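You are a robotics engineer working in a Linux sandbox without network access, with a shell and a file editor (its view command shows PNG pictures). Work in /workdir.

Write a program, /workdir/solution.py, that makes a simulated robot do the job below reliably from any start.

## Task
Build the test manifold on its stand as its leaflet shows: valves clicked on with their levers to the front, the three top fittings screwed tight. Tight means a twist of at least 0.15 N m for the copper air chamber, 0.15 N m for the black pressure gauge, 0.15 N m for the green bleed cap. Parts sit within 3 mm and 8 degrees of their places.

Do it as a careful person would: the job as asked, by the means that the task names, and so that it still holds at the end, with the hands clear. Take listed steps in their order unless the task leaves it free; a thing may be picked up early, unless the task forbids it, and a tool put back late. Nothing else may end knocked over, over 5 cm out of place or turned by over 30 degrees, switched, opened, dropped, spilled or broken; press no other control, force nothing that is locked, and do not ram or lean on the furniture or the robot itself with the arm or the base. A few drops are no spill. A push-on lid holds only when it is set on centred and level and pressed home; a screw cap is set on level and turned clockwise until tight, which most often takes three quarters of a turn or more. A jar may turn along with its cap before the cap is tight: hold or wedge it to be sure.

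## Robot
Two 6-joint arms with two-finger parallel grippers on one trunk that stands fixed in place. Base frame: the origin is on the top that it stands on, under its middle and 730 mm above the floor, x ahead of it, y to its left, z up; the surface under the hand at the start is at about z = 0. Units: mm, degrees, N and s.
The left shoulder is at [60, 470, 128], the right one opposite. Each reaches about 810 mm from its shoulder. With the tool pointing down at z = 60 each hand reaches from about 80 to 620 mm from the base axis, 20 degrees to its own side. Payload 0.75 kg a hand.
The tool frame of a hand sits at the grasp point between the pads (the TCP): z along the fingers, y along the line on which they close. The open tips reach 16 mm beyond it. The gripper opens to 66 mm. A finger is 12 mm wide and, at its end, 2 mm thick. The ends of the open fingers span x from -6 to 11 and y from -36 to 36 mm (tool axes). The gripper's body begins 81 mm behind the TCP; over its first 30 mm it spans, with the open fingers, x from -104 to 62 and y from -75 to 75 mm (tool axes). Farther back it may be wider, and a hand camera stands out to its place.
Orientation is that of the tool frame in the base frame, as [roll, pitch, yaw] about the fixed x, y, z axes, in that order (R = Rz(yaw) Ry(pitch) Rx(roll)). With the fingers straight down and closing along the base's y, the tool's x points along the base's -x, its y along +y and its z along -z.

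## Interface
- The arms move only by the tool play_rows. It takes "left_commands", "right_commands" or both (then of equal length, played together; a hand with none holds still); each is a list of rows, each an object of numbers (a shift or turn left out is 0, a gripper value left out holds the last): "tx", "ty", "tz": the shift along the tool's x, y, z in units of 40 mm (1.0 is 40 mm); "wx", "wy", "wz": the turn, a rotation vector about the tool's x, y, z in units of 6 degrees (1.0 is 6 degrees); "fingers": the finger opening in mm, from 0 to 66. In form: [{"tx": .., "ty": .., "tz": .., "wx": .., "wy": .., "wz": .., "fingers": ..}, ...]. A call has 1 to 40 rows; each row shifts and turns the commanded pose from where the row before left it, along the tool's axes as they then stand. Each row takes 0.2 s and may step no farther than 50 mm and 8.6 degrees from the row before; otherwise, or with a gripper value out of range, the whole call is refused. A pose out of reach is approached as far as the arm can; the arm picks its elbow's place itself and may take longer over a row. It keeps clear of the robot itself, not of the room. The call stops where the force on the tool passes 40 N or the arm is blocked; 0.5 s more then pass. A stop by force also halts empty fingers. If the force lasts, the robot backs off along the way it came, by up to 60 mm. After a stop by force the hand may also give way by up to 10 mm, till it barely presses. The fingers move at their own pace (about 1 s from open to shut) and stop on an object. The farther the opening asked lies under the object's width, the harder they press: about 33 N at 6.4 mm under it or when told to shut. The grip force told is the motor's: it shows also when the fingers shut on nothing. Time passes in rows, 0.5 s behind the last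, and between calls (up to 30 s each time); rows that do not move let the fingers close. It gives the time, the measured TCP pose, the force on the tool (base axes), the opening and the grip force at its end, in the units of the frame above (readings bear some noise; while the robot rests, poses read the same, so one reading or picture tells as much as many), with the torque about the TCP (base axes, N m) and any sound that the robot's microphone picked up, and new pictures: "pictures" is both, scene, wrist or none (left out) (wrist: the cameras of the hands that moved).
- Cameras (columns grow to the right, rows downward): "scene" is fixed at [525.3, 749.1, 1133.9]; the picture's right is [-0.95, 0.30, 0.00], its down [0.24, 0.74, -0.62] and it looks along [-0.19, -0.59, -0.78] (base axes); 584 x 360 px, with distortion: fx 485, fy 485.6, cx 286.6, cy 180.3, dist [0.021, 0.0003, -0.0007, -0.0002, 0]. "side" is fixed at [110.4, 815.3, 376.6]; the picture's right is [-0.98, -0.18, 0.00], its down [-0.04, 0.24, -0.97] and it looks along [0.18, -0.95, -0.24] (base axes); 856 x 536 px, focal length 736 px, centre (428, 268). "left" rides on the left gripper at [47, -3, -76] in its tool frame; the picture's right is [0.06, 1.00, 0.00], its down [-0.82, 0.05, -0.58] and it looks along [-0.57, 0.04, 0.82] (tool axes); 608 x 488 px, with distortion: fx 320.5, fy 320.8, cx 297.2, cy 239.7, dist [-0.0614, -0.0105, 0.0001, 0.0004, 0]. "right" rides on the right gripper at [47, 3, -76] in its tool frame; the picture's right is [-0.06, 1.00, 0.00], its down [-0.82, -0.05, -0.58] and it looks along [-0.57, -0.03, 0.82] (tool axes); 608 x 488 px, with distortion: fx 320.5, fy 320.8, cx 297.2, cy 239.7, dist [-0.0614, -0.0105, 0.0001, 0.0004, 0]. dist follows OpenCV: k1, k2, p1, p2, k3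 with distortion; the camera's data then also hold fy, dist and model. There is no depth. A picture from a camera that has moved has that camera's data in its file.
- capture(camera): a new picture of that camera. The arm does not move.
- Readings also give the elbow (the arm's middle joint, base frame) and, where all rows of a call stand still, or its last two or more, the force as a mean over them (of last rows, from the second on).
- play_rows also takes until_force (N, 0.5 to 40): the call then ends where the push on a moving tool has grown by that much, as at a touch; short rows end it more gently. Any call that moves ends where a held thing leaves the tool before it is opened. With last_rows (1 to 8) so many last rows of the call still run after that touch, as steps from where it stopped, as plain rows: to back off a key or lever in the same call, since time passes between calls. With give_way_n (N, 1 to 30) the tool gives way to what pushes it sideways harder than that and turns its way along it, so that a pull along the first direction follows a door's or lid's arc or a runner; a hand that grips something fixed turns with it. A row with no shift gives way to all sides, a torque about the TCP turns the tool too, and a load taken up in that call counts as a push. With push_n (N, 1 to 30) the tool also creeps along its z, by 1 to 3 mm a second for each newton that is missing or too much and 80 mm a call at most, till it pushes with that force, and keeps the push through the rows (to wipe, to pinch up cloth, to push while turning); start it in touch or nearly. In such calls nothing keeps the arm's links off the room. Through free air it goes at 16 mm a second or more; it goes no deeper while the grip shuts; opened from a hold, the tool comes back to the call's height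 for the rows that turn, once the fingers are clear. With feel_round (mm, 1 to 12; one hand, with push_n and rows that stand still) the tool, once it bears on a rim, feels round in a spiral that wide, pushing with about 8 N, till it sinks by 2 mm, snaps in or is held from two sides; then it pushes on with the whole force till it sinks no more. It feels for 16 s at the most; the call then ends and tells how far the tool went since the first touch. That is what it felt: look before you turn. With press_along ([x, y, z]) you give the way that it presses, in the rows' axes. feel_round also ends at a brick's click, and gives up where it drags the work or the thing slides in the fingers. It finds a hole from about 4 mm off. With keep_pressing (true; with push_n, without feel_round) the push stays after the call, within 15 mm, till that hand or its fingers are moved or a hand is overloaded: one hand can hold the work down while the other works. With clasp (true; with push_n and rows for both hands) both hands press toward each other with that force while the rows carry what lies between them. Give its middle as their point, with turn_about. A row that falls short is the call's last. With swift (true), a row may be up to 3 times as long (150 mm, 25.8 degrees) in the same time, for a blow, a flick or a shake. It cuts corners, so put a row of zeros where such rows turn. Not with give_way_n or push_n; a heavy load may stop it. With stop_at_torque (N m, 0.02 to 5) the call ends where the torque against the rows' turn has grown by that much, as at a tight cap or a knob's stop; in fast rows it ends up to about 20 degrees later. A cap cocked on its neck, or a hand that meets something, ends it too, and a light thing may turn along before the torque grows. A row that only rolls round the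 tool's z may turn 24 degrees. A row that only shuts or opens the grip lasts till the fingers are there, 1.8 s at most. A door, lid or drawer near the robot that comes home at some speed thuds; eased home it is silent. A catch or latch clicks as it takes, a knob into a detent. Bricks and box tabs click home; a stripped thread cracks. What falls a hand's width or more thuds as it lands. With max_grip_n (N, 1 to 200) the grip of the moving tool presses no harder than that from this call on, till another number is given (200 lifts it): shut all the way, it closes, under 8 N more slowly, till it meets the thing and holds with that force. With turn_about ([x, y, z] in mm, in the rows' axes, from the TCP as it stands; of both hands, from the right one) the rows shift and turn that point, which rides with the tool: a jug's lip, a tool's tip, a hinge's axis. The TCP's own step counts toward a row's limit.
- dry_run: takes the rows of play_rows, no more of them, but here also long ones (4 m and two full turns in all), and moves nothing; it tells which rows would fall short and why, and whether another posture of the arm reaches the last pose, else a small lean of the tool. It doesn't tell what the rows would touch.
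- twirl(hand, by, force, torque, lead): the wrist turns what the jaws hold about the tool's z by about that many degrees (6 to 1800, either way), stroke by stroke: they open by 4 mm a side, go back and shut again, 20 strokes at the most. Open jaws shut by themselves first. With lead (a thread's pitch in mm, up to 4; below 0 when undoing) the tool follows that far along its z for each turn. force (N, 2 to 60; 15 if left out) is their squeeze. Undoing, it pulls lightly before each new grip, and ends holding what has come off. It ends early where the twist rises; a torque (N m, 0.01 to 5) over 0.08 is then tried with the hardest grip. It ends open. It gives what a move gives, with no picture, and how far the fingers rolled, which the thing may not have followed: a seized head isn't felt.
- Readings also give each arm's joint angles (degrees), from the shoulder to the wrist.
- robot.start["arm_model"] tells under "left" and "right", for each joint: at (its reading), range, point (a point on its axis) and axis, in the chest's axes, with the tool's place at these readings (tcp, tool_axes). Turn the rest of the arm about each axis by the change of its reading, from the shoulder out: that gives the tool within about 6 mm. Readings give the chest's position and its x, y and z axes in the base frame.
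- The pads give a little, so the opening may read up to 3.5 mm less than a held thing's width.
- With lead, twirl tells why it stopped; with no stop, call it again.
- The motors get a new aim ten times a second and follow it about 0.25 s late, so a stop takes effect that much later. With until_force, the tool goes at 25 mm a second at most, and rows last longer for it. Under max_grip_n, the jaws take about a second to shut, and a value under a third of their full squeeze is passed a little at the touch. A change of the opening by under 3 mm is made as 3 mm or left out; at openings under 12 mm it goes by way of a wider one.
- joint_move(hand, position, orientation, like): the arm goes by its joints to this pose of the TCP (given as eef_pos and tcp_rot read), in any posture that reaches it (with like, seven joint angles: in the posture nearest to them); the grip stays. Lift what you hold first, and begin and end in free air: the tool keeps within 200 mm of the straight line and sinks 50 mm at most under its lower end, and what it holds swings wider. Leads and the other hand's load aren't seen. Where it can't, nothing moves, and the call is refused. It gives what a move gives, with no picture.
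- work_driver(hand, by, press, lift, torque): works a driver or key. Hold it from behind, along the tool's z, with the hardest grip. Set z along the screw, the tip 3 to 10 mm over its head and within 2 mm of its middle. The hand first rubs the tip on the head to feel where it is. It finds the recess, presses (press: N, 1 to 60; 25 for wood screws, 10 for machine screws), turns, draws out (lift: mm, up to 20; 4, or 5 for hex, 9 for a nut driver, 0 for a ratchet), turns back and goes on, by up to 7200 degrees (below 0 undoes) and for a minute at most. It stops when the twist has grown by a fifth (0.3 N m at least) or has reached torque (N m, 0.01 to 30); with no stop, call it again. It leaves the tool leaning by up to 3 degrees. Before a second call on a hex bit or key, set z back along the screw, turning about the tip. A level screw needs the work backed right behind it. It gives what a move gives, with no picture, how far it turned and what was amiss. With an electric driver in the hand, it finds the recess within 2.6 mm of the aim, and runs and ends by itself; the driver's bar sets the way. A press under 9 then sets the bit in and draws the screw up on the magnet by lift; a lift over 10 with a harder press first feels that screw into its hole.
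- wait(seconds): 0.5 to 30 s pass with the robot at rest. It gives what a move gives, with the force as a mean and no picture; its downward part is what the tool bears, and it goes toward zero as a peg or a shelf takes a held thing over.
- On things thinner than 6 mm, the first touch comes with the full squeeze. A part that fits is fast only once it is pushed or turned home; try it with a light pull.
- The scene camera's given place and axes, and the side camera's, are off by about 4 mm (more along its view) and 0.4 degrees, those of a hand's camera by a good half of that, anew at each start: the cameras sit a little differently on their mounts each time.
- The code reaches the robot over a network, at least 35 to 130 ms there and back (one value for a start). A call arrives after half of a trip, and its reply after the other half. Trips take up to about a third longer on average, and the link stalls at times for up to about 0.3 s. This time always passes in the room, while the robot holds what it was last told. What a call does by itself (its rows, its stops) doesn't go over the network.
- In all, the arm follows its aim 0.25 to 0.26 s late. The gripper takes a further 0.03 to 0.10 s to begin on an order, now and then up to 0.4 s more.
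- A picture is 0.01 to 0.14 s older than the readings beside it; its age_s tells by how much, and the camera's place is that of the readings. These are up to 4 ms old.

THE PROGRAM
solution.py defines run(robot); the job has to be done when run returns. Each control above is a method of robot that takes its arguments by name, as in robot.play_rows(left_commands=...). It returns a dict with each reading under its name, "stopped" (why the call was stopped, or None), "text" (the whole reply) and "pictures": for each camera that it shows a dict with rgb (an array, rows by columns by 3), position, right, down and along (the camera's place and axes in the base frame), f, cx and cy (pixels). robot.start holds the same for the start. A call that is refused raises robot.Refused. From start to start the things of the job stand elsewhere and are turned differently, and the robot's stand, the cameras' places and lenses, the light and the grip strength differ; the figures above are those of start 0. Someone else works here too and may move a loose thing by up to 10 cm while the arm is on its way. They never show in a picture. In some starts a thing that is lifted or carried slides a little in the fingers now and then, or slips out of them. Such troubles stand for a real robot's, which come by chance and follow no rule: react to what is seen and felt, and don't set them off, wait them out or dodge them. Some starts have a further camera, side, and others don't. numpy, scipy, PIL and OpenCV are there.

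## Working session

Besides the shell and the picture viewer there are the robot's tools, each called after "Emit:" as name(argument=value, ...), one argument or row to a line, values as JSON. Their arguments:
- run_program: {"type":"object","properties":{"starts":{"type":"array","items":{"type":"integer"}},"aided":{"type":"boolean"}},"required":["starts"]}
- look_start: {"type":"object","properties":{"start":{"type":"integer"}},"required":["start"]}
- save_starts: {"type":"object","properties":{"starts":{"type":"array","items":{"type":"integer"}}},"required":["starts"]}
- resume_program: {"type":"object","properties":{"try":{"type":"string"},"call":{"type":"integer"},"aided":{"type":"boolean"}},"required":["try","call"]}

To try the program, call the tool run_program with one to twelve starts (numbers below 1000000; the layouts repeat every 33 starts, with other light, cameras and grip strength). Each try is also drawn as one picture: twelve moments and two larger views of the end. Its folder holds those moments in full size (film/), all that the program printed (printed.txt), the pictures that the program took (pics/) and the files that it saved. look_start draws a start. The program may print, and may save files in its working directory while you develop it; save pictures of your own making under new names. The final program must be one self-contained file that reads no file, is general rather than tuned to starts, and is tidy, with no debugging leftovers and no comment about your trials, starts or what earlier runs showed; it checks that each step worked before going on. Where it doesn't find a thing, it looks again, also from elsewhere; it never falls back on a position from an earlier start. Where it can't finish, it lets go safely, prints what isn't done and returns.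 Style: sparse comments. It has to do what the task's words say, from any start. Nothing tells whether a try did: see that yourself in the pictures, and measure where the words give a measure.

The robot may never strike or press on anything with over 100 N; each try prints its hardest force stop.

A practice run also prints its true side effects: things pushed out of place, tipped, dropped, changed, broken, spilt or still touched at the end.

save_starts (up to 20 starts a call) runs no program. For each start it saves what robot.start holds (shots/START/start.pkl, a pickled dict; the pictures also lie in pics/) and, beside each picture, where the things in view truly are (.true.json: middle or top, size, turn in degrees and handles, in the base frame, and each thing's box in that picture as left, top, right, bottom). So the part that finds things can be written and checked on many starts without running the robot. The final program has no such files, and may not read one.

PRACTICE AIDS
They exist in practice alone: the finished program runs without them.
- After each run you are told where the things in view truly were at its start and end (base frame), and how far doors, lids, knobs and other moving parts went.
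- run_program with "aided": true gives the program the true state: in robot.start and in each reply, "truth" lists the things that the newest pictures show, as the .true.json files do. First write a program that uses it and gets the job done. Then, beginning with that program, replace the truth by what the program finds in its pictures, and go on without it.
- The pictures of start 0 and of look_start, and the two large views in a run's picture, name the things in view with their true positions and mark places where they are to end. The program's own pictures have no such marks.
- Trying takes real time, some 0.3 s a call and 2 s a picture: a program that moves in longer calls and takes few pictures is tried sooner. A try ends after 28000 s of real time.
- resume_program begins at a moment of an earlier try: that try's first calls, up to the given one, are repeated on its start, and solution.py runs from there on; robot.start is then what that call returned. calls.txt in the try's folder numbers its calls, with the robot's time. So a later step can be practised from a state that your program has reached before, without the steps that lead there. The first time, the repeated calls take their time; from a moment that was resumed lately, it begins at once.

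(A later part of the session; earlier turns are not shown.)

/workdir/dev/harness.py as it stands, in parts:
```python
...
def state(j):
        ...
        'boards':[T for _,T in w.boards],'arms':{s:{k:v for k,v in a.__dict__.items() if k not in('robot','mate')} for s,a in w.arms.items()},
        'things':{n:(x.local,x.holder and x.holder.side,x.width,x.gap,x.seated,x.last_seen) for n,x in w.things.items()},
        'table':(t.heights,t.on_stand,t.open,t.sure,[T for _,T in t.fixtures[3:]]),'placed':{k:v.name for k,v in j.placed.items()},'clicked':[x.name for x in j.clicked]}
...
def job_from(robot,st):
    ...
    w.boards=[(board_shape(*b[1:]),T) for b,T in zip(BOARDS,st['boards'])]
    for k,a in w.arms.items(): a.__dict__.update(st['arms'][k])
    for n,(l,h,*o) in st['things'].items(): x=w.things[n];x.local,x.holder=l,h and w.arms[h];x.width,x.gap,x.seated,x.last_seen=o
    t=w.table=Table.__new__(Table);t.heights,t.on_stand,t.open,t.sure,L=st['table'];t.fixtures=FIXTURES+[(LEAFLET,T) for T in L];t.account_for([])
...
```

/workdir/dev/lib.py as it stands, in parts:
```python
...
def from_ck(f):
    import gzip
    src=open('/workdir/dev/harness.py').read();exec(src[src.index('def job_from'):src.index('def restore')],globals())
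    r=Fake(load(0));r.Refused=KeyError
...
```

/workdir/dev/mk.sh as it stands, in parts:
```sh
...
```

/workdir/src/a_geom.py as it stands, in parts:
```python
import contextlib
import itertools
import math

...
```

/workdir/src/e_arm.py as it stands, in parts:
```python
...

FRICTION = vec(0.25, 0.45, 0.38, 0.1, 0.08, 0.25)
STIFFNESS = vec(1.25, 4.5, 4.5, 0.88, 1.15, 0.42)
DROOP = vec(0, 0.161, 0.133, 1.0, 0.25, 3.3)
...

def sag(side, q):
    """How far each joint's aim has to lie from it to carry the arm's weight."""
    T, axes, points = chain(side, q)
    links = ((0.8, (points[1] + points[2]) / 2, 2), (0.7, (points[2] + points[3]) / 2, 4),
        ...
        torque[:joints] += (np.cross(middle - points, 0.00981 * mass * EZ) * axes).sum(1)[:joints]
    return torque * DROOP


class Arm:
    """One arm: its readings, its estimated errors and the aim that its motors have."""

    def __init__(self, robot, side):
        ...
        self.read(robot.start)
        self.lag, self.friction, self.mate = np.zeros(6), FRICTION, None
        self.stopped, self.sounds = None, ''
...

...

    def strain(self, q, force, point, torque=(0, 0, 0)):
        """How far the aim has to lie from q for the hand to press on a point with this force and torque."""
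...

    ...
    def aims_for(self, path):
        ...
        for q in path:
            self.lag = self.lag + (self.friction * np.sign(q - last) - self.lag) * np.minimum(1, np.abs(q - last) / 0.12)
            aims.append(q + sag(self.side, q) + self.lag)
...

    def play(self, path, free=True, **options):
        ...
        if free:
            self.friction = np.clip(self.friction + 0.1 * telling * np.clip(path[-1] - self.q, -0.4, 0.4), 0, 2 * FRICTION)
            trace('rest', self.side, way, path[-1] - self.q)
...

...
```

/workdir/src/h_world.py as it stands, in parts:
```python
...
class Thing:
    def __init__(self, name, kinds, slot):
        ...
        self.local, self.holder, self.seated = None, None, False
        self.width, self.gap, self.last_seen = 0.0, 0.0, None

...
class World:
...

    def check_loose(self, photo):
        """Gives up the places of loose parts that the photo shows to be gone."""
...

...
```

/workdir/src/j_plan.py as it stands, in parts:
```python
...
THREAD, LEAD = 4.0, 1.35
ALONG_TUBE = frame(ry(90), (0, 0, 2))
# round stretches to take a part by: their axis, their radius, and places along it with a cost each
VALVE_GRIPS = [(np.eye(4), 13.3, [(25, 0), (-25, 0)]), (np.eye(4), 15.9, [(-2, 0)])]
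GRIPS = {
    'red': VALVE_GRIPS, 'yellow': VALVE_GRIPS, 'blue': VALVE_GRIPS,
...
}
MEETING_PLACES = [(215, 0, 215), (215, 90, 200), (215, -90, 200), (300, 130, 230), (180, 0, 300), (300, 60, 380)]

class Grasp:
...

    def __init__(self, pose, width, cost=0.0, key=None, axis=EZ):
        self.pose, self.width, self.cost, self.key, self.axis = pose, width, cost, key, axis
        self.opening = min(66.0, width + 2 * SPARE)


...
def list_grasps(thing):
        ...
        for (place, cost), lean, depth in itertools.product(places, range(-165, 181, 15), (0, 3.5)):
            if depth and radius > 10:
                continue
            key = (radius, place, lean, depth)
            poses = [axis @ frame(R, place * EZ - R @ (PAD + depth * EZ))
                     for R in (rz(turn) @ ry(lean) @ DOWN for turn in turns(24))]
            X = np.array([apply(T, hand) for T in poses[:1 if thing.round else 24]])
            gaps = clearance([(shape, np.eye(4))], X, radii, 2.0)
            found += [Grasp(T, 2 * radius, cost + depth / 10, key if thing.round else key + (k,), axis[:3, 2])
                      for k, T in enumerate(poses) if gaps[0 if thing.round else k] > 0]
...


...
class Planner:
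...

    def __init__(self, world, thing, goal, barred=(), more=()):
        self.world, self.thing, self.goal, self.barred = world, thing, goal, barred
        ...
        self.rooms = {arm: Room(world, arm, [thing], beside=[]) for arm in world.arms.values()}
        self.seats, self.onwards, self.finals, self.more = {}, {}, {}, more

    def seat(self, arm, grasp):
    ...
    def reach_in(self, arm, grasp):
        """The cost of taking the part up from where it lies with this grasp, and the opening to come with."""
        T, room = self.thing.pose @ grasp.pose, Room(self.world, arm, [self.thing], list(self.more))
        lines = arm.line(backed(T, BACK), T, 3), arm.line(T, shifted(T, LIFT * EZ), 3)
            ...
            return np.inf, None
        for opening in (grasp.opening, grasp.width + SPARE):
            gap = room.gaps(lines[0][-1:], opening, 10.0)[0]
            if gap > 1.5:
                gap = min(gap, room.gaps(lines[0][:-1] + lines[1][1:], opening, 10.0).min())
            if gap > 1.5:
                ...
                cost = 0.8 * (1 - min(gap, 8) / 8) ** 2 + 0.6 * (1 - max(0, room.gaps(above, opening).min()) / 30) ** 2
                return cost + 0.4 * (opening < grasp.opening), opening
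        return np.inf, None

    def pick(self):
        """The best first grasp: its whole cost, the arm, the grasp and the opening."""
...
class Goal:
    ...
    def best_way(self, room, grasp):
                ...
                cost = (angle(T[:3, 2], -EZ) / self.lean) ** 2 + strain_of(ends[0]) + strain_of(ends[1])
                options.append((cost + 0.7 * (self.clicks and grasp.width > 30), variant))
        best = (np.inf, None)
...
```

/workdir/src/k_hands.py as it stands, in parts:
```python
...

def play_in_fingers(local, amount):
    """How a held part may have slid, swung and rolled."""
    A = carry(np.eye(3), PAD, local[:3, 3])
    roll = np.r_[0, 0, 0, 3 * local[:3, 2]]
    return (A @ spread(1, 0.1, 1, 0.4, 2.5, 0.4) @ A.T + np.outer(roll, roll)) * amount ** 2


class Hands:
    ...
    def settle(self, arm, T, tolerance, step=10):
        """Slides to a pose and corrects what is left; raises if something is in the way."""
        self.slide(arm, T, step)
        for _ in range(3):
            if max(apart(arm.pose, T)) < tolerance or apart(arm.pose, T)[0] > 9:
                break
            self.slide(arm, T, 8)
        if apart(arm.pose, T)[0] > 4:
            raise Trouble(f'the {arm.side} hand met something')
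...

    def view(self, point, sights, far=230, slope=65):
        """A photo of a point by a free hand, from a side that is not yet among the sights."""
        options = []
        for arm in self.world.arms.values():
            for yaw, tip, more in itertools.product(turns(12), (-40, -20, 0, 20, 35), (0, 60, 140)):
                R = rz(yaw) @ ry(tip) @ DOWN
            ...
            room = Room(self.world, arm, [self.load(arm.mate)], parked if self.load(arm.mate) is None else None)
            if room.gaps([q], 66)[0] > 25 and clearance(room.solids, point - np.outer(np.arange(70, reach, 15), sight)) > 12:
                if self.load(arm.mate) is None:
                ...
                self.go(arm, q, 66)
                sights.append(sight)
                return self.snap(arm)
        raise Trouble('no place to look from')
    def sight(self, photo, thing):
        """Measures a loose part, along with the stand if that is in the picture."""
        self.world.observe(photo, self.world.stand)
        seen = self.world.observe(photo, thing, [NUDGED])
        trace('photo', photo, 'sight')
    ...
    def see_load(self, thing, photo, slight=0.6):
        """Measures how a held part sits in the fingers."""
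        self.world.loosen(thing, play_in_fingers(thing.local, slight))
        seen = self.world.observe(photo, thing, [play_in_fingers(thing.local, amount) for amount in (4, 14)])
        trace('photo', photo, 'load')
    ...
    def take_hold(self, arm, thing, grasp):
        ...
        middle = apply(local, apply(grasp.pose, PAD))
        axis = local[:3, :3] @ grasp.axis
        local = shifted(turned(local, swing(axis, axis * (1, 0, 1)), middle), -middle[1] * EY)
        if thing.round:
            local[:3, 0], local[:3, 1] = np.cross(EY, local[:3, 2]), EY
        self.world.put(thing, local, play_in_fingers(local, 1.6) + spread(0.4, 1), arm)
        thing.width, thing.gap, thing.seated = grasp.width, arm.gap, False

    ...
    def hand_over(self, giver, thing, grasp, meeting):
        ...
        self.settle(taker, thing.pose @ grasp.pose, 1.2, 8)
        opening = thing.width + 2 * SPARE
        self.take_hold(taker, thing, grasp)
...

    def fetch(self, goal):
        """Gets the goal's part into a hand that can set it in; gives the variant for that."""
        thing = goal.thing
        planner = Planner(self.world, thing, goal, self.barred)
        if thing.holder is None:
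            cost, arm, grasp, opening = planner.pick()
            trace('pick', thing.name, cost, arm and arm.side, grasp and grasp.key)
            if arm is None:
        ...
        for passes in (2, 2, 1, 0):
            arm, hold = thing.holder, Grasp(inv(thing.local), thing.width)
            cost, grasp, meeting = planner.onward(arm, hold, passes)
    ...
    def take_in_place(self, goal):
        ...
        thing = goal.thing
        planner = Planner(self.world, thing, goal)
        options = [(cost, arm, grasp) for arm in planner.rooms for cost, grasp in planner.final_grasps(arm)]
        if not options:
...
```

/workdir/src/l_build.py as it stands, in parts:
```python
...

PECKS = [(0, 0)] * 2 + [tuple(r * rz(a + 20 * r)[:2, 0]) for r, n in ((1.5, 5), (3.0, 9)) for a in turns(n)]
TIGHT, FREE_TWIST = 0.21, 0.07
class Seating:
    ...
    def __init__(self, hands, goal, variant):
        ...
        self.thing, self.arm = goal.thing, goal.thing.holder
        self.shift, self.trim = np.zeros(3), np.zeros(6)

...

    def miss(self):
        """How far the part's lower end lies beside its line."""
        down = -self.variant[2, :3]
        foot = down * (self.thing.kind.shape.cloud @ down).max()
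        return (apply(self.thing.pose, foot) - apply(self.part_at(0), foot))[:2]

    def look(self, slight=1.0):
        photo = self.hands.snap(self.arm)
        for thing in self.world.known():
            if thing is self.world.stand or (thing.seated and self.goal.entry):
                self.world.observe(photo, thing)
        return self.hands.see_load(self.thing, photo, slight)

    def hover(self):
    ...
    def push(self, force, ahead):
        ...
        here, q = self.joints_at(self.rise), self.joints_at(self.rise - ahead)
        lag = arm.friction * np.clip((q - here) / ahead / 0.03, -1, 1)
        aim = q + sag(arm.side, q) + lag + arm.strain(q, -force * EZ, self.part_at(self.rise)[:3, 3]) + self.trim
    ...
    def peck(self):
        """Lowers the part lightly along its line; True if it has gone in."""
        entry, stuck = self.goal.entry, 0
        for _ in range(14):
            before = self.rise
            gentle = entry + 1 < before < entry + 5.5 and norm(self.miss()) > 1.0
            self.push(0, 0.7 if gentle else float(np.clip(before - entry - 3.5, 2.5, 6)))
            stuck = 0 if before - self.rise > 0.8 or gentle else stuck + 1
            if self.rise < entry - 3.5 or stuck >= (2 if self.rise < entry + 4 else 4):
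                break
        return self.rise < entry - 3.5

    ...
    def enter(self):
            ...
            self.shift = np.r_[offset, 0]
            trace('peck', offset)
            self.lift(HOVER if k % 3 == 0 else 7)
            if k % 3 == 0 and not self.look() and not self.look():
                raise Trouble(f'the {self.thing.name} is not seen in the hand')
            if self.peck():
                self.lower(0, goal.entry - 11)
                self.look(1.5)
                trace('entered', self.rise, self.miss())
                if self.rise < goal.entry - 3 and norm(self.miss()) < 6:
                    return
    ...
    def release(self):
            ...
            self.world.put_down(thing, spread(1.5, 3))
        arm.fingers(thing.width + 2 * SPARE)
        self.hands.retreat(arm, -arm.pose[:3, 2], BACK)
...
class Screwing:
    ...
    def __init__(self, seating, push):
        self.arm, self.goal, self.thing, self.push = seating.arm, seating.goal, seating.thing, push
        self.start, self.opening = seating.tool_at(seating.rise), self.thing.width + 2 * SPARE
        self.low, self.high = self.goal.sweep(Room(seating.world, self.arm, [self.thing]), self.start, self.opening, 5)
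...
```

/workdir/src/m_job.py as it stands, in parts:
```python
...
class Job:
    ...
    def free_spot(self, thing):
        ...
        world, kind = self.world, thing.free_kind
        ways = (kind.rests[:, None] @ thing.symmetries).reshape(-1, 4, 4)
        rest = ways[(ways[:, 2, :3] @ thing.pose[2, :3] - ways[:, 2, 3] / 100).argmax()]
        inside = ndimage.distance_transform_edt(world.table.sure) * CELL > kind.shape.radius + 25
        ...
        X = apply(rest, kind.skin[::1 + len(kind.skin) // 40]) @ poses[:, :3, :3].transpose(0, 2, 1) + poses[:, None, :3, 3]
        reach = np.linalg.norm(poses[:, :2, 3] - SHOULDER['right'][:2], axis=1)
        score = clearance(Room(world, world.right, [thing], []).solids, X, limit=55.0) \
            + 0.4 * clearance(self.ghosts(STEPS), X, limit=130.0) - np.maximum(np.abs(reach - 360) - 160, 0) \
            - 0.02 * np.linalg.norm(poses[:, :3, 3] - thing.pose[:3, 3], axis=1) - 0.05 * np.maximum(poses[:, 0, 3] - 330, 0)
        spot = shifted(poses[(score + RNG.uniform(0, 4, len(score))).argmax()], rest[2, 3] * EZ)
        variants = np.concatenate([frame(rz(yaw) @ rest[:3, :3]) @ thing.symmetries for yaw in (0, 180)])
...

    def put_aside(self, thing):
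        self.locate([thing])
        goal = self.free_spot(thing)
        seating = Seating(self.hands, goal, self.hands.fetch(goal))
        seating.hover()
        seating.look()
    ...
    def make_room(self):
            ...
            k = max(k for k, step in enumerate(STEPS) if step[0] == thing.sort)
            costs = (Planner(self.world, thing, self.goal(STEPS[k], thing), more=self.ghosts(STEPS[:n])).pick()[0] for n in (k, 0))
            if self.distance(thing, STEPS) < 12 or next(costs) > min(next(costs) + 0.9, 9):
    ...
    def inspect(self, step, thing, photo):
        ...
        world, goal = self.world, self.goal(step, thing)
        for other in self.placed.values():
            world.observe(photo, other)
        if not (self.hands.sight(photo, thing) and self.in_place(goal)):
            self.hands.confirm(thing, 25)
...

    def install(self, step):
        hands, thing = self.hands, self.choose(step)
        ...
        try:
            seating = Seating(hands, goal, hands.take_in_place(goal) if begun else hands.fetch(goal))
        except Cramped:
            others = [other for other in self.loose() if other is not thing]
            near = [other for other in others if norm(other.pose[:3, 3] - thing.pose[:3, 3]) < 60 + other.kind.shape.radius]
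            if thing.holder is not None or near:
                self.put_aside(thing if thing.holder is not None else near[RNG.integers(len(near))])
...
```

View /workdir/v/m.png

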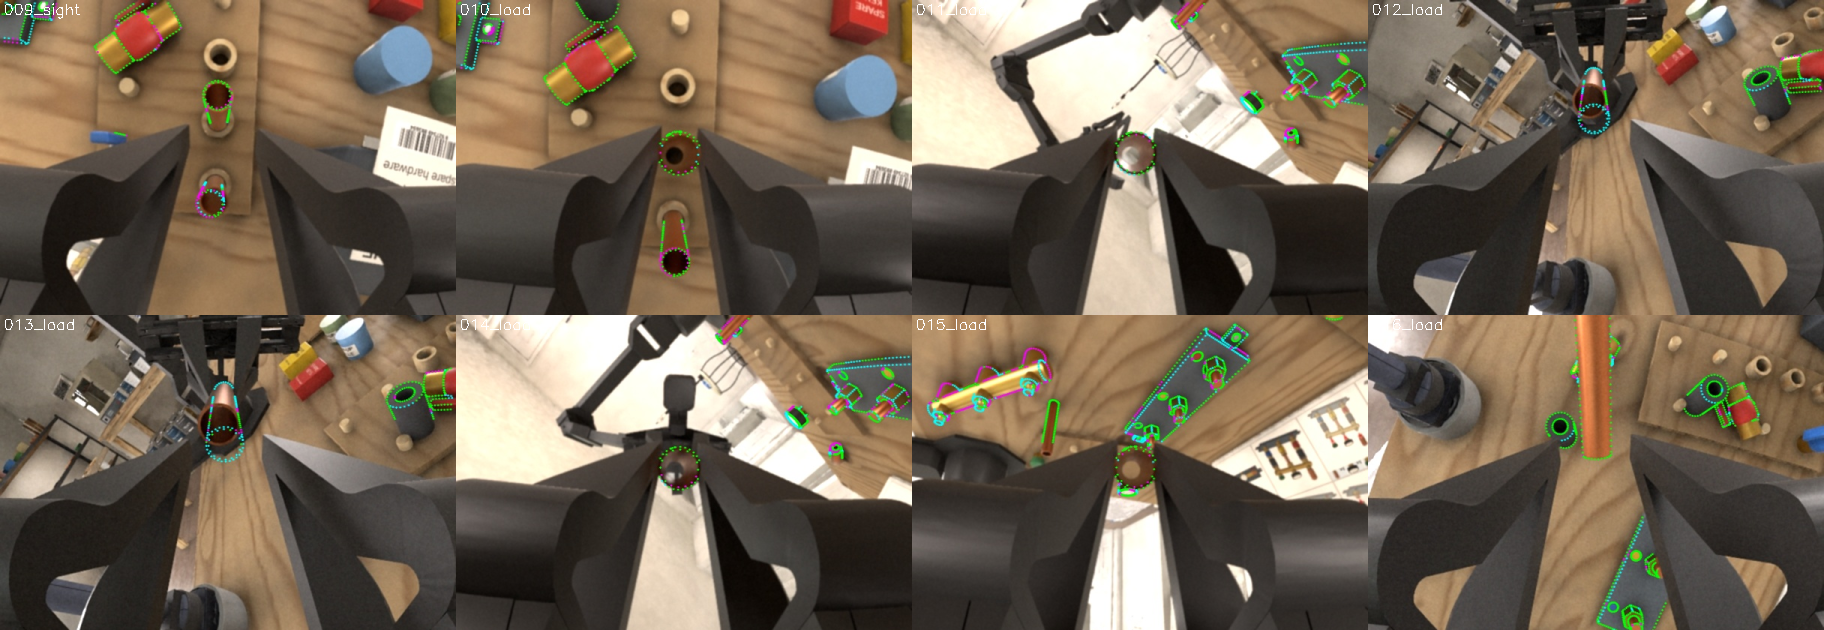

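```bash
cd /workdir; cp -r src src_bak5; python - <<'E'
import re
def sub(f,a,b,n=1):
    s=open('src/'+f).read()
    assert s.count(a)>=1,(f,a)
    assert n==0 or s.count(a)==n,(f,a,s.count(a))
    open('src/'+f,'w').write(s.replace(a,b))
# arm
sub('e_arm.py',"FRICTION = vec(0.25, 0.45, 0.38, 0.1, 0.08, 0.25)\n","FRICTION = vec(0.25, 0.17, 0.19, 0.06, 0.1, 0.27)\nBINDING = vec(0, 0.085, 0.085, 0.05, 0.08, 0)\n")
sub('e_arm.py','''def sag(side, q):
    """How far each joint's aim has to lie from it to carry the arm's weight."""
''','''def weight(side, q):
    """The torque with which each joint carries the arm."""
''')
sub('e_arm.py','''    return torque * DROOP
''','''    return torque


def sag(side, q):
    return weight(side, q) * DROOP
''')
sub('e_arm.py',"self.lag, self.friction, self.mate = np.zeros(6), FRICTION, None","self.lag, self.wear, self.mate = np.zeros(6), np.ones(6), None")
sub('e_arm.py','''    def strain(self''','''    def friction(self, q):
        """How far each joint trails its aim."""
        return self.wear * (FRICTION + BINDING * np.abs(weight(self.side, q)))

    def strain(self''')
sub('e_arm.py',"self.lag = self.lag + (self.friction * np.sign","self.lag = self.lag + (self.friction(q) * np.sign")
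sub('e_arm.py',"self.friction = np.clip(self.friction + 0.1 * telling * np.clip(path[-1] - self.q, -0.4, 0.4), 0, 2 * FRICTION)",
 "self.wear = np.clip(self.wear + 0.12 * telling * np.clip(path[-1] - self.q, -0.4, 0.4), 0.5, 1.6)")
# hands
sub('k_hands.py','''def play_in_fingers(local, amount):
    """How a held part may have slid, swung and rolled."""
    A = carry(np.eye(3), PAD, local[:3, 3])
    roll = np.r_[0, 0, 0, 3 * local[:3, 2]]
    return (A @ spread(1, 0.1, 1, 0.4, 2.5, 0.4) @ A.T + np.outer(roll, roll)) * amount ** 2
''','''def play_in_fingers(local, axis, amount):
    """How a held part may have slid, swung and rolled."""
    A, along, across = carry(np.eye(3), PAD, local[:3, 3]), local[:3, :3] @ axis, min(amount, 2.5)
    slide, roll = np.r_[amount * along, 0, 0, 0], np.r_[0, 0, 0, 3 * amount * along]
    swings = spread(across, 0.1 * amount, across, 0.4 * amount, 2.5 * amount, 0.4 * amount)
    return A @ (swings + np.outer(slide, slide) + np.outer(roll, roll)) @ A.T
''')
sub('k_hands.py','''        self.slide(arm, T, step)
        for _ in range(3):
            if max(apart(arm.pose, T)) < tolerance or apart(arm.pose, T)[0] > 9:
                break
            self.slide(arm, T, 8)
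''','''        run_up = between(T, arm.pose, 7 / max(apart(arm.pose, T)[0], 7))
        self.slide(arm, T, step)
        for _ in range(3):
            path = [arm.joints_for(U) for U in (run_up, run_up, T)]
            if max(apart(arm.pose, T)) < tolerance or apart(arm.pose, T)[0] > 9 or any(q is None for q in path):
                break
            arm.play(path, step=8)
            self.check(arm)
''')
sub('k_hands.py','''    def view(self, point, sights, far=230, slope=65):''','''    def view(self, point, sights, far=230, slope=65, more_solids=()):''')
sub('k_hands.py','''            if room.gaps([q], 66)[0] > 25 and''','''            room.solids += more_solids
            if room.gaps([q], 66)[0] > 25 and''')
sub('k_hands.py','''        self.world.observe(photo, self.world.stand)
        seen = self.world.observe(photo, thing, [NUDGED])''','''        self.world.observe_built(photo, thing)
        seen = self.world.observe(photo, thing, [NUDGED])''')
sub('k_hands.py','''"""Measures a loose part, along with the stand if that is in the picture."""''','''"""Measures a loose part, along with what is built."""''')
sub('k_hands.py','''        self.world.loosen(thing, play_in_fingers(thing.local, slight))
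        seen = self.world.observe(photo, thing, [play_in_fingers(thing.local, amount) for amount in (4, 14)])''',
'''        slightly, *widely = (play_in_fingers(thing.local, thing.grasp.axis, amount) for amount in (slight, 4, 12))
        self.world.loosen(thing, slightly)
        seen = self.world.observe(photo, thing, widely)''')
sub('k_hands.py','''        axis = local[:3, :3] @ grasp.axis
        local = shifted(turned(local, swing(axis, axis * (1, 0, 1)), middle), -middle[1] * EY)
''','''        axis, across = local[:3, :3] @ grasp.axis, local[:3, :3] @ grasp.pose[:3, 1]
        turn = swing(across, EY) if grasp.flat else swing(axis, axis * (1, 0, 1))
        local = shifted(turned(local, turn, middle), -middle[1] * EY)
''')
sub('k_hands.py','''play_in_fingers(local, 1.6) + spread(0.4, 1), arm)
        thing.width, thing.gap, thing.seated = grasp.width, arm.gap, False''','''play_in_fingers(local, grasp.axis, 1.4) + spread(0.4, 1), arm)
        thing.grasp, thing.gap, thing.seated = grasp, arm.gap, False''')
sub('k_hands.py',"opening = thing.width + 2 * SPARE","opening = thing.grasp.opening")
sub('k_hands.py',"Grasp(inv(thing.local), thing.width)","Grasp(inv(thing.local), thing.grasp.width)")
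sub('h_world.py',"self.width, self.gap, self.last_seen = 0.0, 0.0, None","self.grasp, self.gap, self.last_seen = None, 0.0, None")
sub('h_world.py','''    def check_loose(self''','''    def observe_built(self, photo, but=None):
        for thing in self.known():
            if thing is not but and (thing is self.stand or thing.seated):
                self.observe(photo, thing)

    def check_loose(self''')
# plan
sub('j_plan.py','''VALVE_GRIPS = [(np.eye(4), 13.3, [(25, 0), (-25, 0)]), (np.eye(4), 15.9, [(-2, 0)])]
''','''OVER_LEVER = frame(None, (6.4, 0, 0))
VALVE_GRIPS = [(np.eye(4), 13.3, [(25, 0), (-25, 0)]), (np.eye(4), 15.9, [(-2, 0)]), (OVER_LEVER, 22.3, [(0, 0.8)])]
''')
sub('j_plan.py','''ALONG_TUBE = frame(ry(90), (0, 0, 2))
# round stretches to take a part by: their axis, their radius, and places along it with a cost each
OVER_LEVER = frame(None, (6.4, 0, 0))
''','''CAMERA = vec(47, 0, -76)
ALONG_TUBE, OVER_LEVER = frame(ry(90), (0, 0, 2)), frame(None, (6.4, 0, 0))
# stretches to take a part by: their axis, their half width, and places along it with a cost each
''')
sub('j_plan.py','''key=None, axis=EZ):
        self.pose, self.width, self.cost, self.key, self.axis = pose, width, cost, key, axis
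''','''key=None, axis=EZ, flat=False):
        self.pose, self.width, self.cost, self.key, self.axis, self.flat = pose, width, cost, key, axis, flat
''')
sub('j_plan.py','''            key = (radius, place, lean, depth)
            poses = [axis @ frame(R, place * EZ - R @ (PAD + depth * EZ))
                     for R in (rz(turn) @ ry(lean) @ DOWN for turn in turns(24))]
''','''            key, flat = (radius, place, lean, depth), axis is OVER_LEVER
            poses = [axis @ frame(R, place * EZ - R @ (PAD + depth * EZ))
                     for R in (rz(turn) @ ry(lean) @ DOWN for turn in ((90, 270) if flat else turns(24)))]
            end_on = abs(wrap(angle(apply(poses[0], CAMERA), axis[:3, 2]), 180))
            cost += depth / 10 + END_ON.get(thing.sort, 0) * max(0, 1 - end_on / 28)
''')
sub('j_plan.py','''Grasp(T, 2 * radius, cost + depth / 10, key if thing.round else key + (k,), axis[:3, 2])''','''Grasp(T, 2 * radius, cost, key if thing.round else key + (k,), axis[:3, 2], flat)''')
sub('j_plan.py','''MEETING_PLACES =''','''END_ON = {'pipe': 2.5, 'sleeve': 1.0, 'chamber': 1.0}
MEETING_PLACES =''')
sub('j_plan.py','''barred=(), more=()):''','''barred=(), more=(), without=None):''')
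sub('j_plan.py','''        self.seats, self.onwards, self.finals, self.more = {}, {}, {}, more
''','''        self.seats, self.onwards, self.finals, self.more, self.without = {}, {}, {}, more, without
''')
sub('j_plan.py',"Room(self.world, arm, [self.thing], list(self.more))","Room(self.world, arm, [self.thing, self.without], list(self.more))")
sub('j_plan.py','''            if gap > 1.5:
                gap = min(''','''            if gap > least:
                gap = min(''')
sub('j_plan.py','''            if gap > 1.5:
                above''','''            if gap > least:
                above''')
sub('j_plan.py',"for opening in (grasp.opening, grasp.width + SPARE):","for opening, least in ((grasp.opening, 1.5), (grasp.width + SPARE, -0.5)):")
sub('j_plan.py',"return cost + 0.4 * (opening < grasp.opening), opening","return cost + 0.4 * (opening < grasp.opening) + 3 * (gap < 1.5), opening")
sub('j_plan.py','''                options.append((cost + 0.7 * (self.clicks and grasp.width > 30), variant))''','''                low = apply(variant @ grasp.pose, PAD)[2] < 0 and self.thing.sort == 'sleeve'
                options.append((cost + 0.7 * (self.clicks and grasp.width > 30) + 0.8 * low, variant))''')
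# build
sub('l_build.py',"self.shift, self.trim = np.zeros(3), np.zeros(6)","self.shift, self.trim, self.watched = np.zeros(3), np.zeros(6), False")
sub('l_build.py','''        photo = self.hands.snap(self.arm)
        for thing in self.world.known():
            if thing is self.world.stand or (thing.seated and self.goal.entry):
                self.world.observe(photo, thing)
        return self.hands.see_load(self.thing, photo, slight)
''','''        """Measures the part against what is built; True if the camera that shows it best finds it."""
        seen = []
        for arm in [self.arm.mate] * self.watched + [self.arm]:
            photo = self.hands.snap(arm)
            self.world.observe_built(photo)
            seen.append(self.hands.see_load(self.thing, photo, 0.1 if any(seen) else slight))
        return any(seen[:1] if self.thing.sort == 'sleeve' else seen)

    def watch(self):
        """Brings the other hand's camera to where it sees the part and its seat from the side."""
        arm, entry = self.arm, self.goal.entry
        way = [arm.q] + [arm.joints_for(T) for T in (self.tool_at(entry), self.tool_at(0), backed(self.tool_at(0), BACK))]
        solids = [solid for q in way if q is not None for solid in arm_solids(arm, q, self.thing.grasp.opening)]
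        foot = apply(self.part_at(entry), self.foot())
        with contextlib.suppress(Trouble):
            self.hands.vantage(foot + 8 * EZ, [arm.pose[:3, :3] @ SIGHT], 200, 15, solids)
            self.watched = True
''')
sub('l_build.py','''    def miss(self):
        """How far the part's lower end lies beside its line."""
        down = -self.variant[2, :3]
        foot = down * (self.thing.kind.shape.cloud @ down).max()
        return (apply(self.thing.pose, foot) - apply(self.part_at(0), foot))[:2]
''','''    def foot(self):
        down = -self.variant[2, :3]
        return down * (self.thing.kind.shape.cloud @ down).max()

    def miss(self):
        """How far the part's lower end lies beside its line."""
        return (apply(self.thing.pose, self.foot()) - apply(self.part_at(0), self.foot()))[:2]
''')
sub('l_build.py',"lag = arm.friction * np.clip","lag = arm.friction(q) * np.clip")
sub('l_build.py','''        entry, stuck = self.goal.entry, 0
        for _ in range(14):
            before = self.rise
            gentle = entry + 1 < before < entry + 5.5 and norm(self.miss()) > 1.0
            self.push(0, 0.7 if gentle else float(np.clip(before - entry - 3.5, 2.5, 6)))
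            stuck = 0 if before - self.rise > 0.8 or gentle else stuck + 1
            if self.rise < entry - 3.5 or stuck >= (2 if self.rise < entry + 4 else 4):
                break
        return''','''        entry, force = self.goal.entry, 0
        for _ in range(18):
            before = self.rise
            gentle = entry + 1 < before < entry + 5.5 and norm(self.miss()) > 1.0
            self.push(0 if gentle else force, 0.7 if gentle else float(np.clip(before - entry - 3.5, 2.5, 6)))
            force += 1.5 * (before - self.rise < 0.8 and not gentle) - 0.75 * (before - self.rise > 2 and force > 0)
            if self.rise < entry - 3.5 or force > (3.5 if self.rise < entry + 4 else 6.5):
                break
        return''')
sub('l_build.py','''            trace('peck', offset)
''','''            trace('peck', offset)
            if not self.watched and k == (0 if self.thing.sort == 'sleeve' else 2):
                self.watch()
''')
sub('l_build.py','''            self.lift(HOVER if k % 3 == 0 else 7)
            if k % 3 == 0 and not''','''            self.lift(HOVER if k % 2 == 0 else 7)
            if k % 2 == 0 and not''')
sub('l_build.py','''                self.look(1.5)
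                trace('entered', self.rise, self.miss())
                if self.rise <''','''                seen = self.look(1.5)
                trace('entered', self.rise, self.miss())
                if (seen or not self.watched) and self.rise <''')
sub('l_build.py',"PECKS = [(0, 0)] * 2","PECKS = [(0, 0)] * 4")
sub('l_build.py',"arm.fingers(thing.width + 2 * SPARE)","arm.fingers(thing.grasp.opening)")
sub('l_build.py',"self.thing.width + 2 * SPARE","self.thing.grasp.opening")
sub('k_hands.py','''    def view(self, point, sights, far=230, slope=65, more_solids=()):
        """A photo of a point by a free hand, from a side that is not yet among the sights."""''','''    def view(self, point, sights, far=230, slope=65):
        return self.snap(self.vantage(point, sights, far, slope))

    def vantage(self, point, sights, far, slope, more_solids=()):
        """Aims a free hand's camera at a point, from a side that is not yet among the sights; gives the arm."""''')
sub('k_hands.py','''                sights.append(sight)
                return self.snap(arm)''','''                sights.append(sight)
                return arm''')
# job
sub('m_job.py','''        ways = (kind.rests[:, None] @ thing.symmetries).reshape(-1, 4, 4)
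''','''        steady = kind.rests[(kind.rests[:, 2, 3] < 40)]
        ways = (steady[:, None] @ thing.symmetries).reshape(-1, 4, 4)
''')
sub('m_job.py','''- 0.05 * np.maximum(poses[:, 0, 3] - 330, 0)''','''- np.interp(poses[:, 0, 3], (0, 170, 330, 600), (70, 0, 0, 14))''')
sub('m_job.py','''            others = [other for other in self.loose() if other is not thing]
            near = [other for other in others if norm(other.pose[:3, 3] - thing.pose[:3, 3]) < 60 + other.kind.shape.radius]
            if thing.holder is not None or near:
                self.put_aside(thing if thing.holder is not None else near[RNG.integers(len(near))])
            raise
''','''            self.unblock(goal)
            raise
''')
sub('m_job.py','''    def install(self''','''    def unblock(self, goal):
        """Lays down a part that is held the wrong way, or moves the neighbour that hinders most."""
        thing = goal.thing
        if thing.holder is not None:
            return self.put_aside(thing)
        near = [other for other in self.loose()
                if other is not thing and norm(other.pose[:3, 3] - thing.pose[:3, 3]) < 90 + other.kind.shape.radius]
        if near:
            self.put_aside(min(near, key=lambda other: Planner(self.world, thing, goal, without=other).pick()[0]
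                               + norm(other.pose[:3, 3] - thing.pose[:3, 3]) / 100))

    def install(self''')
sub('m_job.py','''        for other in self.placed.values():
            world.observe(photo, other)
        if not (self''','''        if not (self''')
s=open('dev/harness.py').read()
s=s.replace("x.width,x.gap","x.grasp and x.grasp.__dict__,x.gap",1).replace("x.width,x.gap,x.seated,x.last_seen=o","g,x.gap,x.seated,x.last_seen=o;x.grasp=Grasp(None,0);x.grasp.__dict__.update(g if isinstance(g,dict) else {})")
s=s.replace("a.__dict__.update(st['arms'][k])","a.__dict__.update({n:v for n,v in st['arms'][k].items() if n!='friction'})")
open('dev/harness.py','w').write(s)
E
dev/mk.sh; grep -n "\.width" src/*.py | grep -v grasp; cd dev; export OMP_NUM_THREADS=1 OPENBLAS_NUM_THREADS=1; cat > t13.py <<'E'
from lib import *
import time,sys
# offline rehearsal of the plans from a survey checkpoint
def trace(what,*a):
    if what=='spot': print('   spot',a[0],a[1].round())
for f in sys.argv[1:]:
    j=from_ck(f);w=j.world;t0=time.process_time();out=[]
    def put_aside(th):
        g=j.free_spot(th);c,arm,gr,op=Planner(w,th,g).pick();out.append('ASIDE %s %.1f'%(th.name,c))
        if arm is not None: th.local=g.pose@g.variants[0]
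    j.put_aside=put_aside;j.locate=lambda t:None
    if w.lost(): print('LOST',[t.name for t in w.lost()])
    j.make_room()
    while j.left_to_do():
        step=j.left_to_do()[0]
        if all(t.local is None for t in w.things.values() if t.sort==step[0] and not t.seated): j.placed[step]=w.stand;continue
        th=j.choose(step);g=j.goal(step,th);P=Planner(w,th,g);c,arm,gr,op=P.pick()
        out.append('%s %.1f%s'%(th.name[:3],c,'' if c<4 else ' '+str(gr and gr.key)))
        th.local=g.pose;th.seated=True;j.placed[step]=th
    print(f.split('/')[-2],'%.0fs'%(time.process_time()-t0),' | '.join(out))
E
python t13.py '/workdir/runs/027_start0/ck_survey*' '/workdir/runs/027_start4/ck_survey*'
```

```text
src/j_plan.py:28:        self.pose, self.width, self.cost, self.key, self.axis, self.flat = pose, width, cost, key, axis, flat
src/j_plan.py:86:        for width, far, away in ((hold.width, 0, 0), (hold.opening, 0, 0), (hold.width, 25, 0), (hold.opening, 0, 25)):
027_start0 35s ASIDE header 0.0 | red 5.5 (13.3, -25, 105, 0, 6) | yel 1.1 | blu 5.6 (13.3, 25, -60, 0, 13) | pip 0.3 | pip 1.0 | pip 1.8 | sle 0.2 | sle 0.1 | hea 0.0 | cap 0.5 | gau 0.2 | cha 3.7
027_start4 41s red 0.3 | yel 1.1 | blu 1.5 | pip 1.0 | pip 1.2 | pip 1.8 | sle 1.9 | sle 0.1 | hea 0.0 | cap 0.7 | gau 3.3 | cha 3.6
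```

```bash
cd /workdir; cat > dev/sub.py <<'E'
def sub(f,a,b,n=1):
    s=open('/workdir/src/'+f).read()
    assert s.count(a)>=1,(f,a)
    assert n==0 or s.count(a)==n,(f,a,s.count(a))
    open('/workdir/src/'+f,'w').write(s.replace(a,b))
E
cd dev; export OMP_NUM_THREADS=1 OPENBLAS_NUM_THREADS=1; python - <<'E'
from sub import sub
sub('j_plan.py','''            if depth and radius > 10:
                continue
''','')
sub('j_plan.py',"cost += depth / 10 + END_ON","cost += depth * (0.1 if radius < 10 else 0.3) + END_ON")
E
cat > t12.py <<'E'
from lib import *
import time
j=from_ck('/workdir/runs/027_start0/ck_survey_36.pkl');w=j.world
for k,name in ((0,'red'),(2,'blue')):
  th=w.things[name];t0=time.time();P=Planner(w,th,j.goal(STEPS[k],th));r=P.pick();print(name,r[0],r[1].side,r[2].key,len(P.grasps),time.time()-t0)
  for arm in P.rooms:
    print(arm.side,len(P.final_grasps(arm)),[(round(c,2),g.key) for c,g in P.final_grasps(arm)[:3]])
    room=Room(w,arm,[th]);out=[]
    for g in P.grasps:
        T=th.pose@g.pose
        if angle(T[:3,2],-EZ)<50 and arm.joints_for(T,3) is not None:
            q=arm.joints_for(T);X=apply(T,hand_points(g.width+SPARE))
            gaps=[clearance([s],X,BEAD_RADII,10.) for s in room.solids];k=np.argmin(gaps)
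            out.append((round(min(gaps[k],(X[:,2]-BEAD_RADII).min()),1),k,g,round(angle(T[:3,2],-EZ))))
    out.sort(key=lambda o:-o[0]+o[3]/20+o[2].cost);print(len(out))
    for o in out[:4]: print(o[:2],o[2].key,o[3],P.reach_in(arm,o[2]),P.seat(arm,o[2])[0],P.onward_cached(arm,o[2],2))
E
python t12.py | sed 's/ \+/ /g; s/np.float64//g; s/np.int64//g' | cut -c1-190
```

```text
red 3.952888024789754 left (15.9, -2, 105, 3.5, 9) 1732 5.1816534996032715
left 244 [((0.07), (13.3, -25, 0, 0, 12)), ((0.1), (13.3, -25, 0, 0, 0)), ((0.11), (13.3, 25, 0, 0, 1))]
170
((0.7), (12)) (13.3, -25, 105, 0, 6) 24 ((4.068243991683903), 32.6) inf 1.076262935905495
((2.0), (1)) (15.9, -2, 105, 3.5, 9) 30 ((1.209856381313744), 37.8) inf 1.0582034571850782
((0.4), (12)) (13.3, -25, 90, 3.5, 7) 4 ((4.128857034110871), 32.6) inf 1.066093592436197
((1.8), (12)) (13.3, -25, 120, 3.5, 6) 35 (inf, None) inf 1.1345344467990521
right 269 [((0.0), (13.3, 25, 0, 0, 14)), ((0.0), (13.3, 25, 0, 0, 13)), ((0.0), (13.3, 25, 0, 0, 12))]
15
((1.7), (12)) (13.3, -25, -90, 3.5, 17) 34 ((0.8900206562204422), 32.6) inf 1.146424537775229
((1.7), (12)) (13.3, -25, 90, 3.5, 5) 34 ((0.8969374549566629), 32.6) inf 1.165308308893054
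((1.1), (12)) (13.3, -25, 105, 3.5, 5) 37 ((3.9969399717334446), 32.6) inf 1.1445773266309573
((0.6), (12)) (13.3, -25, -105, 3.5, 17) 37 ((4.08254881373767), 32.6) inf 1.121092484943109
blue 5.987590339686536 left (13.3, 25, -45, 3.5, 12) 1732 19.33767056465149
left 4 [((4.26), (15.9, -2, 45, 0, 22)), ((5.07), (15.9, -2, 45, 3.5, 22)), ((5.58), (22.3, 0, 45, 3.5, 1))]
298
((10.0), (0)) (13.3, 25, 0, 0, 0) 0 ((0.0), 38.6) inf 6.510541505978031
((10.0), (0)) (13.3, 25, 0, 0, 1) 0 ((0.0), 38.6) inf 6.515987615027071
((10.0), (0)) (13.3, 25, 0, 0, 2) 0 ((0.0), 38.6) inf 6.524372031125299
((10.0), (0)) (13.3, 25, 0, 0, 3) 0 ((0.0), 38.6) inf 6.536627610670024
right 212 [((0.0), (13.3, 25, 0, 0, 13)), ((0.0), (13.3, 25, 0, 0, 12)), ((0.0), (13.3, 25, 0, 0, 14))]
0
```

```bash
cd /workdir/dev; export OMP_NUM_THREADS=1 OPENBLAS_NUM_THREADS=1; python - <<'E'
from sub import sub
sub('j_plan.py','''    def __init__(self, world, thing, goal, barred=(), more=(), without=None):
        self.world, self.thing, self.goal, self.barred = world, thing, goal, barred
''','''    def __init__(self, world, goal, barred=(), more=()):
        thing = goal.thing
        self.world, self.thing, self.goal, self.barred = world, thing, goal, barred
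''')
sub('j_plan.py',"self.more, self.without = {}, {}, {}, more, without","self.more = {}, {}, {}, more")
sub('j_plan.py',"[self.thing, self.without]","[self.thing]")
sub('j_plan.py','''    def pick(self):''','''    @functools.cached_property
    def pick(self):''')
sub('a_geom.py',"import itertools\n","import functools\nimport itertools\n")
sub('k_hands.py','''    def fetch(self, goal):
        """Gets the goal's part into a hand that can set it in; gives the variant for that."""
        thing = goal.thing
        planner = Planner(self.world, thing, goal, self.barred)
        if thing.holder is None:
            cost, arm, grasp, opening = planner.pick()
''','''    def planner(self, goal):
        return Planner(self.world, goal, self.barred)

    def fetch(self, planner):
        """Gets a part into a hand that can set it in; gives the goal's variant for that."""
        thing = planner.thing
        if thing.holder is None:
            cost, arm, grasp, opening = planner.pick
''')
sub('k_hands.py',"planner = Planner(self.world, thing, goal)\n","planner = Planner(self.world, goal)\n")
sub('m_job.py','''    def put_aside(self, thing):
        self.locate([thing])
        goal = self.free_spot(thing)
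        seating = Seating(self.hands, goal, self.hands.fetch(goal))
''','''    def put_aside(self, thing, goal=None):
        self.locate([thing])
        goal = goal or self.free_spot(thing)
        seating = Seating(self.hands, goal, self.hands.fetch(self.hands.planner(goal)))
''')
sub('m_job.py',"Planner(self.world, thing, self.goal(STEPS[k], thing), more=self.ghosts(STEPS[:n])).pick()[0] for","Planner(self.world, self.goal(STEPS[k], thing), more=self.ghosts(STEPS[:n])).pick[0] for")
s=open('/workdir/src/m_job.py').read()
a=s.index('    def unblock');b=s.index('    def install')
s=s[:a]+'''    def prepare(self, goal):
        """A planner for the goal. Where the way is hard, the part or a neighbour is first moved if that helps."""
        thing, planner = goal.thing, self.hands.planner(goal)
        if thing.holder is not None or planner.pick[0] < (4.2 if thing.sort in FITTINGS else 3.2):
            return planner
        options = [(planner.pick[0], None)]
        for other in self.loose():
            if norm(other.pose[:3, 3] - thing.pose[:3, 3]) < 70 + other.kind.shape.radius:
                spot, lying = self.free_spot(other), other.local
                cost = 1 + (other is not thing) + self.hands.planner(spot).pick[0]
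                if cost + 0.5 < planner.pick[0]:
                    other.local = spot.pose @ spot.variants[0]
                    options.append((cost + self.hands.planner(goal).pick[0], spot))
                    other.local = lying
        spot = min(options, key=lambda option: option[0])[1]
        if spot is None:
            return planner
        self.put_aside(spot.thing, spot)
        return self.hands.planner(goal)

'''+s[b:]
open('/workdir/src/m_job.py','w').write(s)
sub('m_job.py',"hands.take_in_place(goal) if begun else hands.fetch(goal))","hands.take_in_place(goal) if begun else hands.fetch(self.prepare(goal)))")
sub('m_job.py','''            self.unblock(goal)
''','''            if thing.holder is not None:
                self.put_aside(thing)
''')
sub('m_job.py','''        reach = np.linalg.norm(poses[:, :2, 3] - SHOULDER['right'][:2], axis=1)
        score = clearance(Room(world, world.right, [thing], []).solids, X, limit=55.0) \\
            + 0.4 * clearance(self.ghosts(STEPS), X, limit=130.0) - np.maximum(np.abs(reach - 360) - 160, 0) \\
            - 0.02 * np.linalg.norm(poses[:, :3, 3] - thing.pose[:3, 3], axis=1) - np.interp(poses[:, 0, 3], (0, 170, 330, 600), (70, 0, 0, 14))
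''','''        places = poses[:, :3, 3]
        score = clearance(Room(world, world.right, [thing], []).solids, X, limit=55.0)
        score += 0.4 * clearance(self.ghosts(STEPS), X, limit=130.0) - 0.02 * np.linalg.norm(places - thing.pose[:3, 3], axis=1)
        score -= np.interp(places[:, 0], (0, 160, 330, 600), (70, 0, 0, 14))
        for side in ['right'] + ['left'] * int(norm(thing.pose[:2, 3] - SHOULDER['right'][:2]) > 580):
            score -= np.maximum(np.abs(np.linalg.norm((places - SHOULDER[side])[:, :2], axis=1) - 370) - 170, 0)
''')
s=open('t13.py').read()
s=s.replace("def put_aside(th):\n        g=j.free_spot(th);c,arm,gr,op=Planner(w,th,g).pick()","def put_aside(th,g=None):\n        g=g or j.free_spot(th);c,arm,gr,op=Planner(w,g).pick").replace("'ASIDE %s %.1f'%(th.name,c)","'ASIDE %s %.1f %s'%(th.name,c,g.pose[:2,3].round())").replace("P=Planner(w,th,g);c,arm,gr,op=P.pick()","c,arm,gr,op=j.prepare(g).pick").replace("if what=='spot'","if 0")
open('t13.py','w').write(s)
E
./mk.sh; python t13.py '/workdir/runs/027_start0/ck_survey*'
```

```text
027_start0 309s ASIDE header 0.0 [ 152. -196.] | red 4.0 | yel 1.1 | ASIDE blue 0.0 [152. -52.] | blu 0.0 | pip 0.3 | pip 1.0 | pip 1.8 | sle 0.2 | sle 0.1 | hea 0.0 | cap 0.5 | gau 0.2 | cha 3.7
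```

```bash
cd /workdir/dev; export OMP_NUM_THREADS=1 OPENBLAS_NUM_THREADS=1; cat > t12.py <<'E'
from lib import *
import time,cProfile,pstats
j=from_ck('/workdir/runs/027_start0/ck_survey_36.pkl');w=j.world
old=Planner.pick.func
def pk(s):
    t0=time.process_time();r=old(s);print(s.thing.name,s.goal.entry,round(r[0],2),'%.1fs'%(time.process_time()-t0),len(s.seats),len(s.onwards),flush=True);return r
Planner.pick=functools.cached_property(pk);Planner.pick.__set_name__(Planner,'pick')
j.put_aside=lambda *a:None
pr=cProfile.Profile();pr.enable()
j.prepare(j.goal(STEPS[0],w.things['red']))
pr.disable();pstats.Stats(pr).sort_stats('cumtime').print_stats(18)
E
timeout 500 python t12.py | cut -c1-150 | grep -v '^$'
```

```text
red 18.8 3.95 4.9s 3464 3
pipe 1 0.0 1.83 58.3s 360 2
pipe 2 0.0 1.83 52.9s 360 2
red 0.0 3.21 14.8s 3464 2
sleeve 2 0.0 0.12 22.8s 192 1
red 18.8 4.02 5.0s 3464 4
         90631360 function calls (90631349 primitive calls) in 162.688 seconds
   Ordered by: cumulative time
   List reduced from 222 to 18 due to restriction <18>
   ncalls  tottime  percall  cumtime  percall filename:lineno(function)
        1    0.002    0.002  162.687  162.687 /workdir/src/m_job.py:159(prepare)
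        6    0.001    0.000  160.159   26.693 /workdir/dev/t12.py:5(pk)
        6    0.083    0.014  160.157   26.693 /workdir/src/j_plan.py:166(pick)
       30    0.023    0.001  154.597    5.153 /workdir/src/j_plan.py:75(final_grasps)
    38082    0.065    0.000  154.570    0.004 /workdir/src/j_plan.py:69(seat)
    11304    1.516    0.000  154.505    0.014 /workdir/src/j_plan.py:230(best_way)
    32565    2.952    0.000   97.541    0.003 /workdir/src/i_room.py:50(gaps)
    33119   14.260    0.000   74.542    0.002 /workdir/src/b_shapes.py:155(clearance)
    66940    1.278    0.000   49.332    0.001 /workdir/src/e_arm.py:70(line)
    93009   14.331    0.000   27.436    0.000 /workdir/src/b_shapes.py:81(distance)
  2741452   26.146    0.000   26.146    0.000 {method 'reduce' of 'numpy.ufunc' objects}
   299541    7.106    0.000   25.533    0.000 /workdir/src/a_geom.py:35(logr)
   232601    2.163    0.000   22.366    0.000 /workdir/src/a_geom.py:100(between)
   364779    2.609    0.000   19.313    0.000 /workdir/src/e_arm.py:64(joints_for)
   307924    4.784    0.000   12.504    0.000 /workdir/src/a_geom.py:113(chain)
  1041431    0.530    0.000   11.427    0.000 {method 'min' of 'numpy.ndarray' objects}
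```

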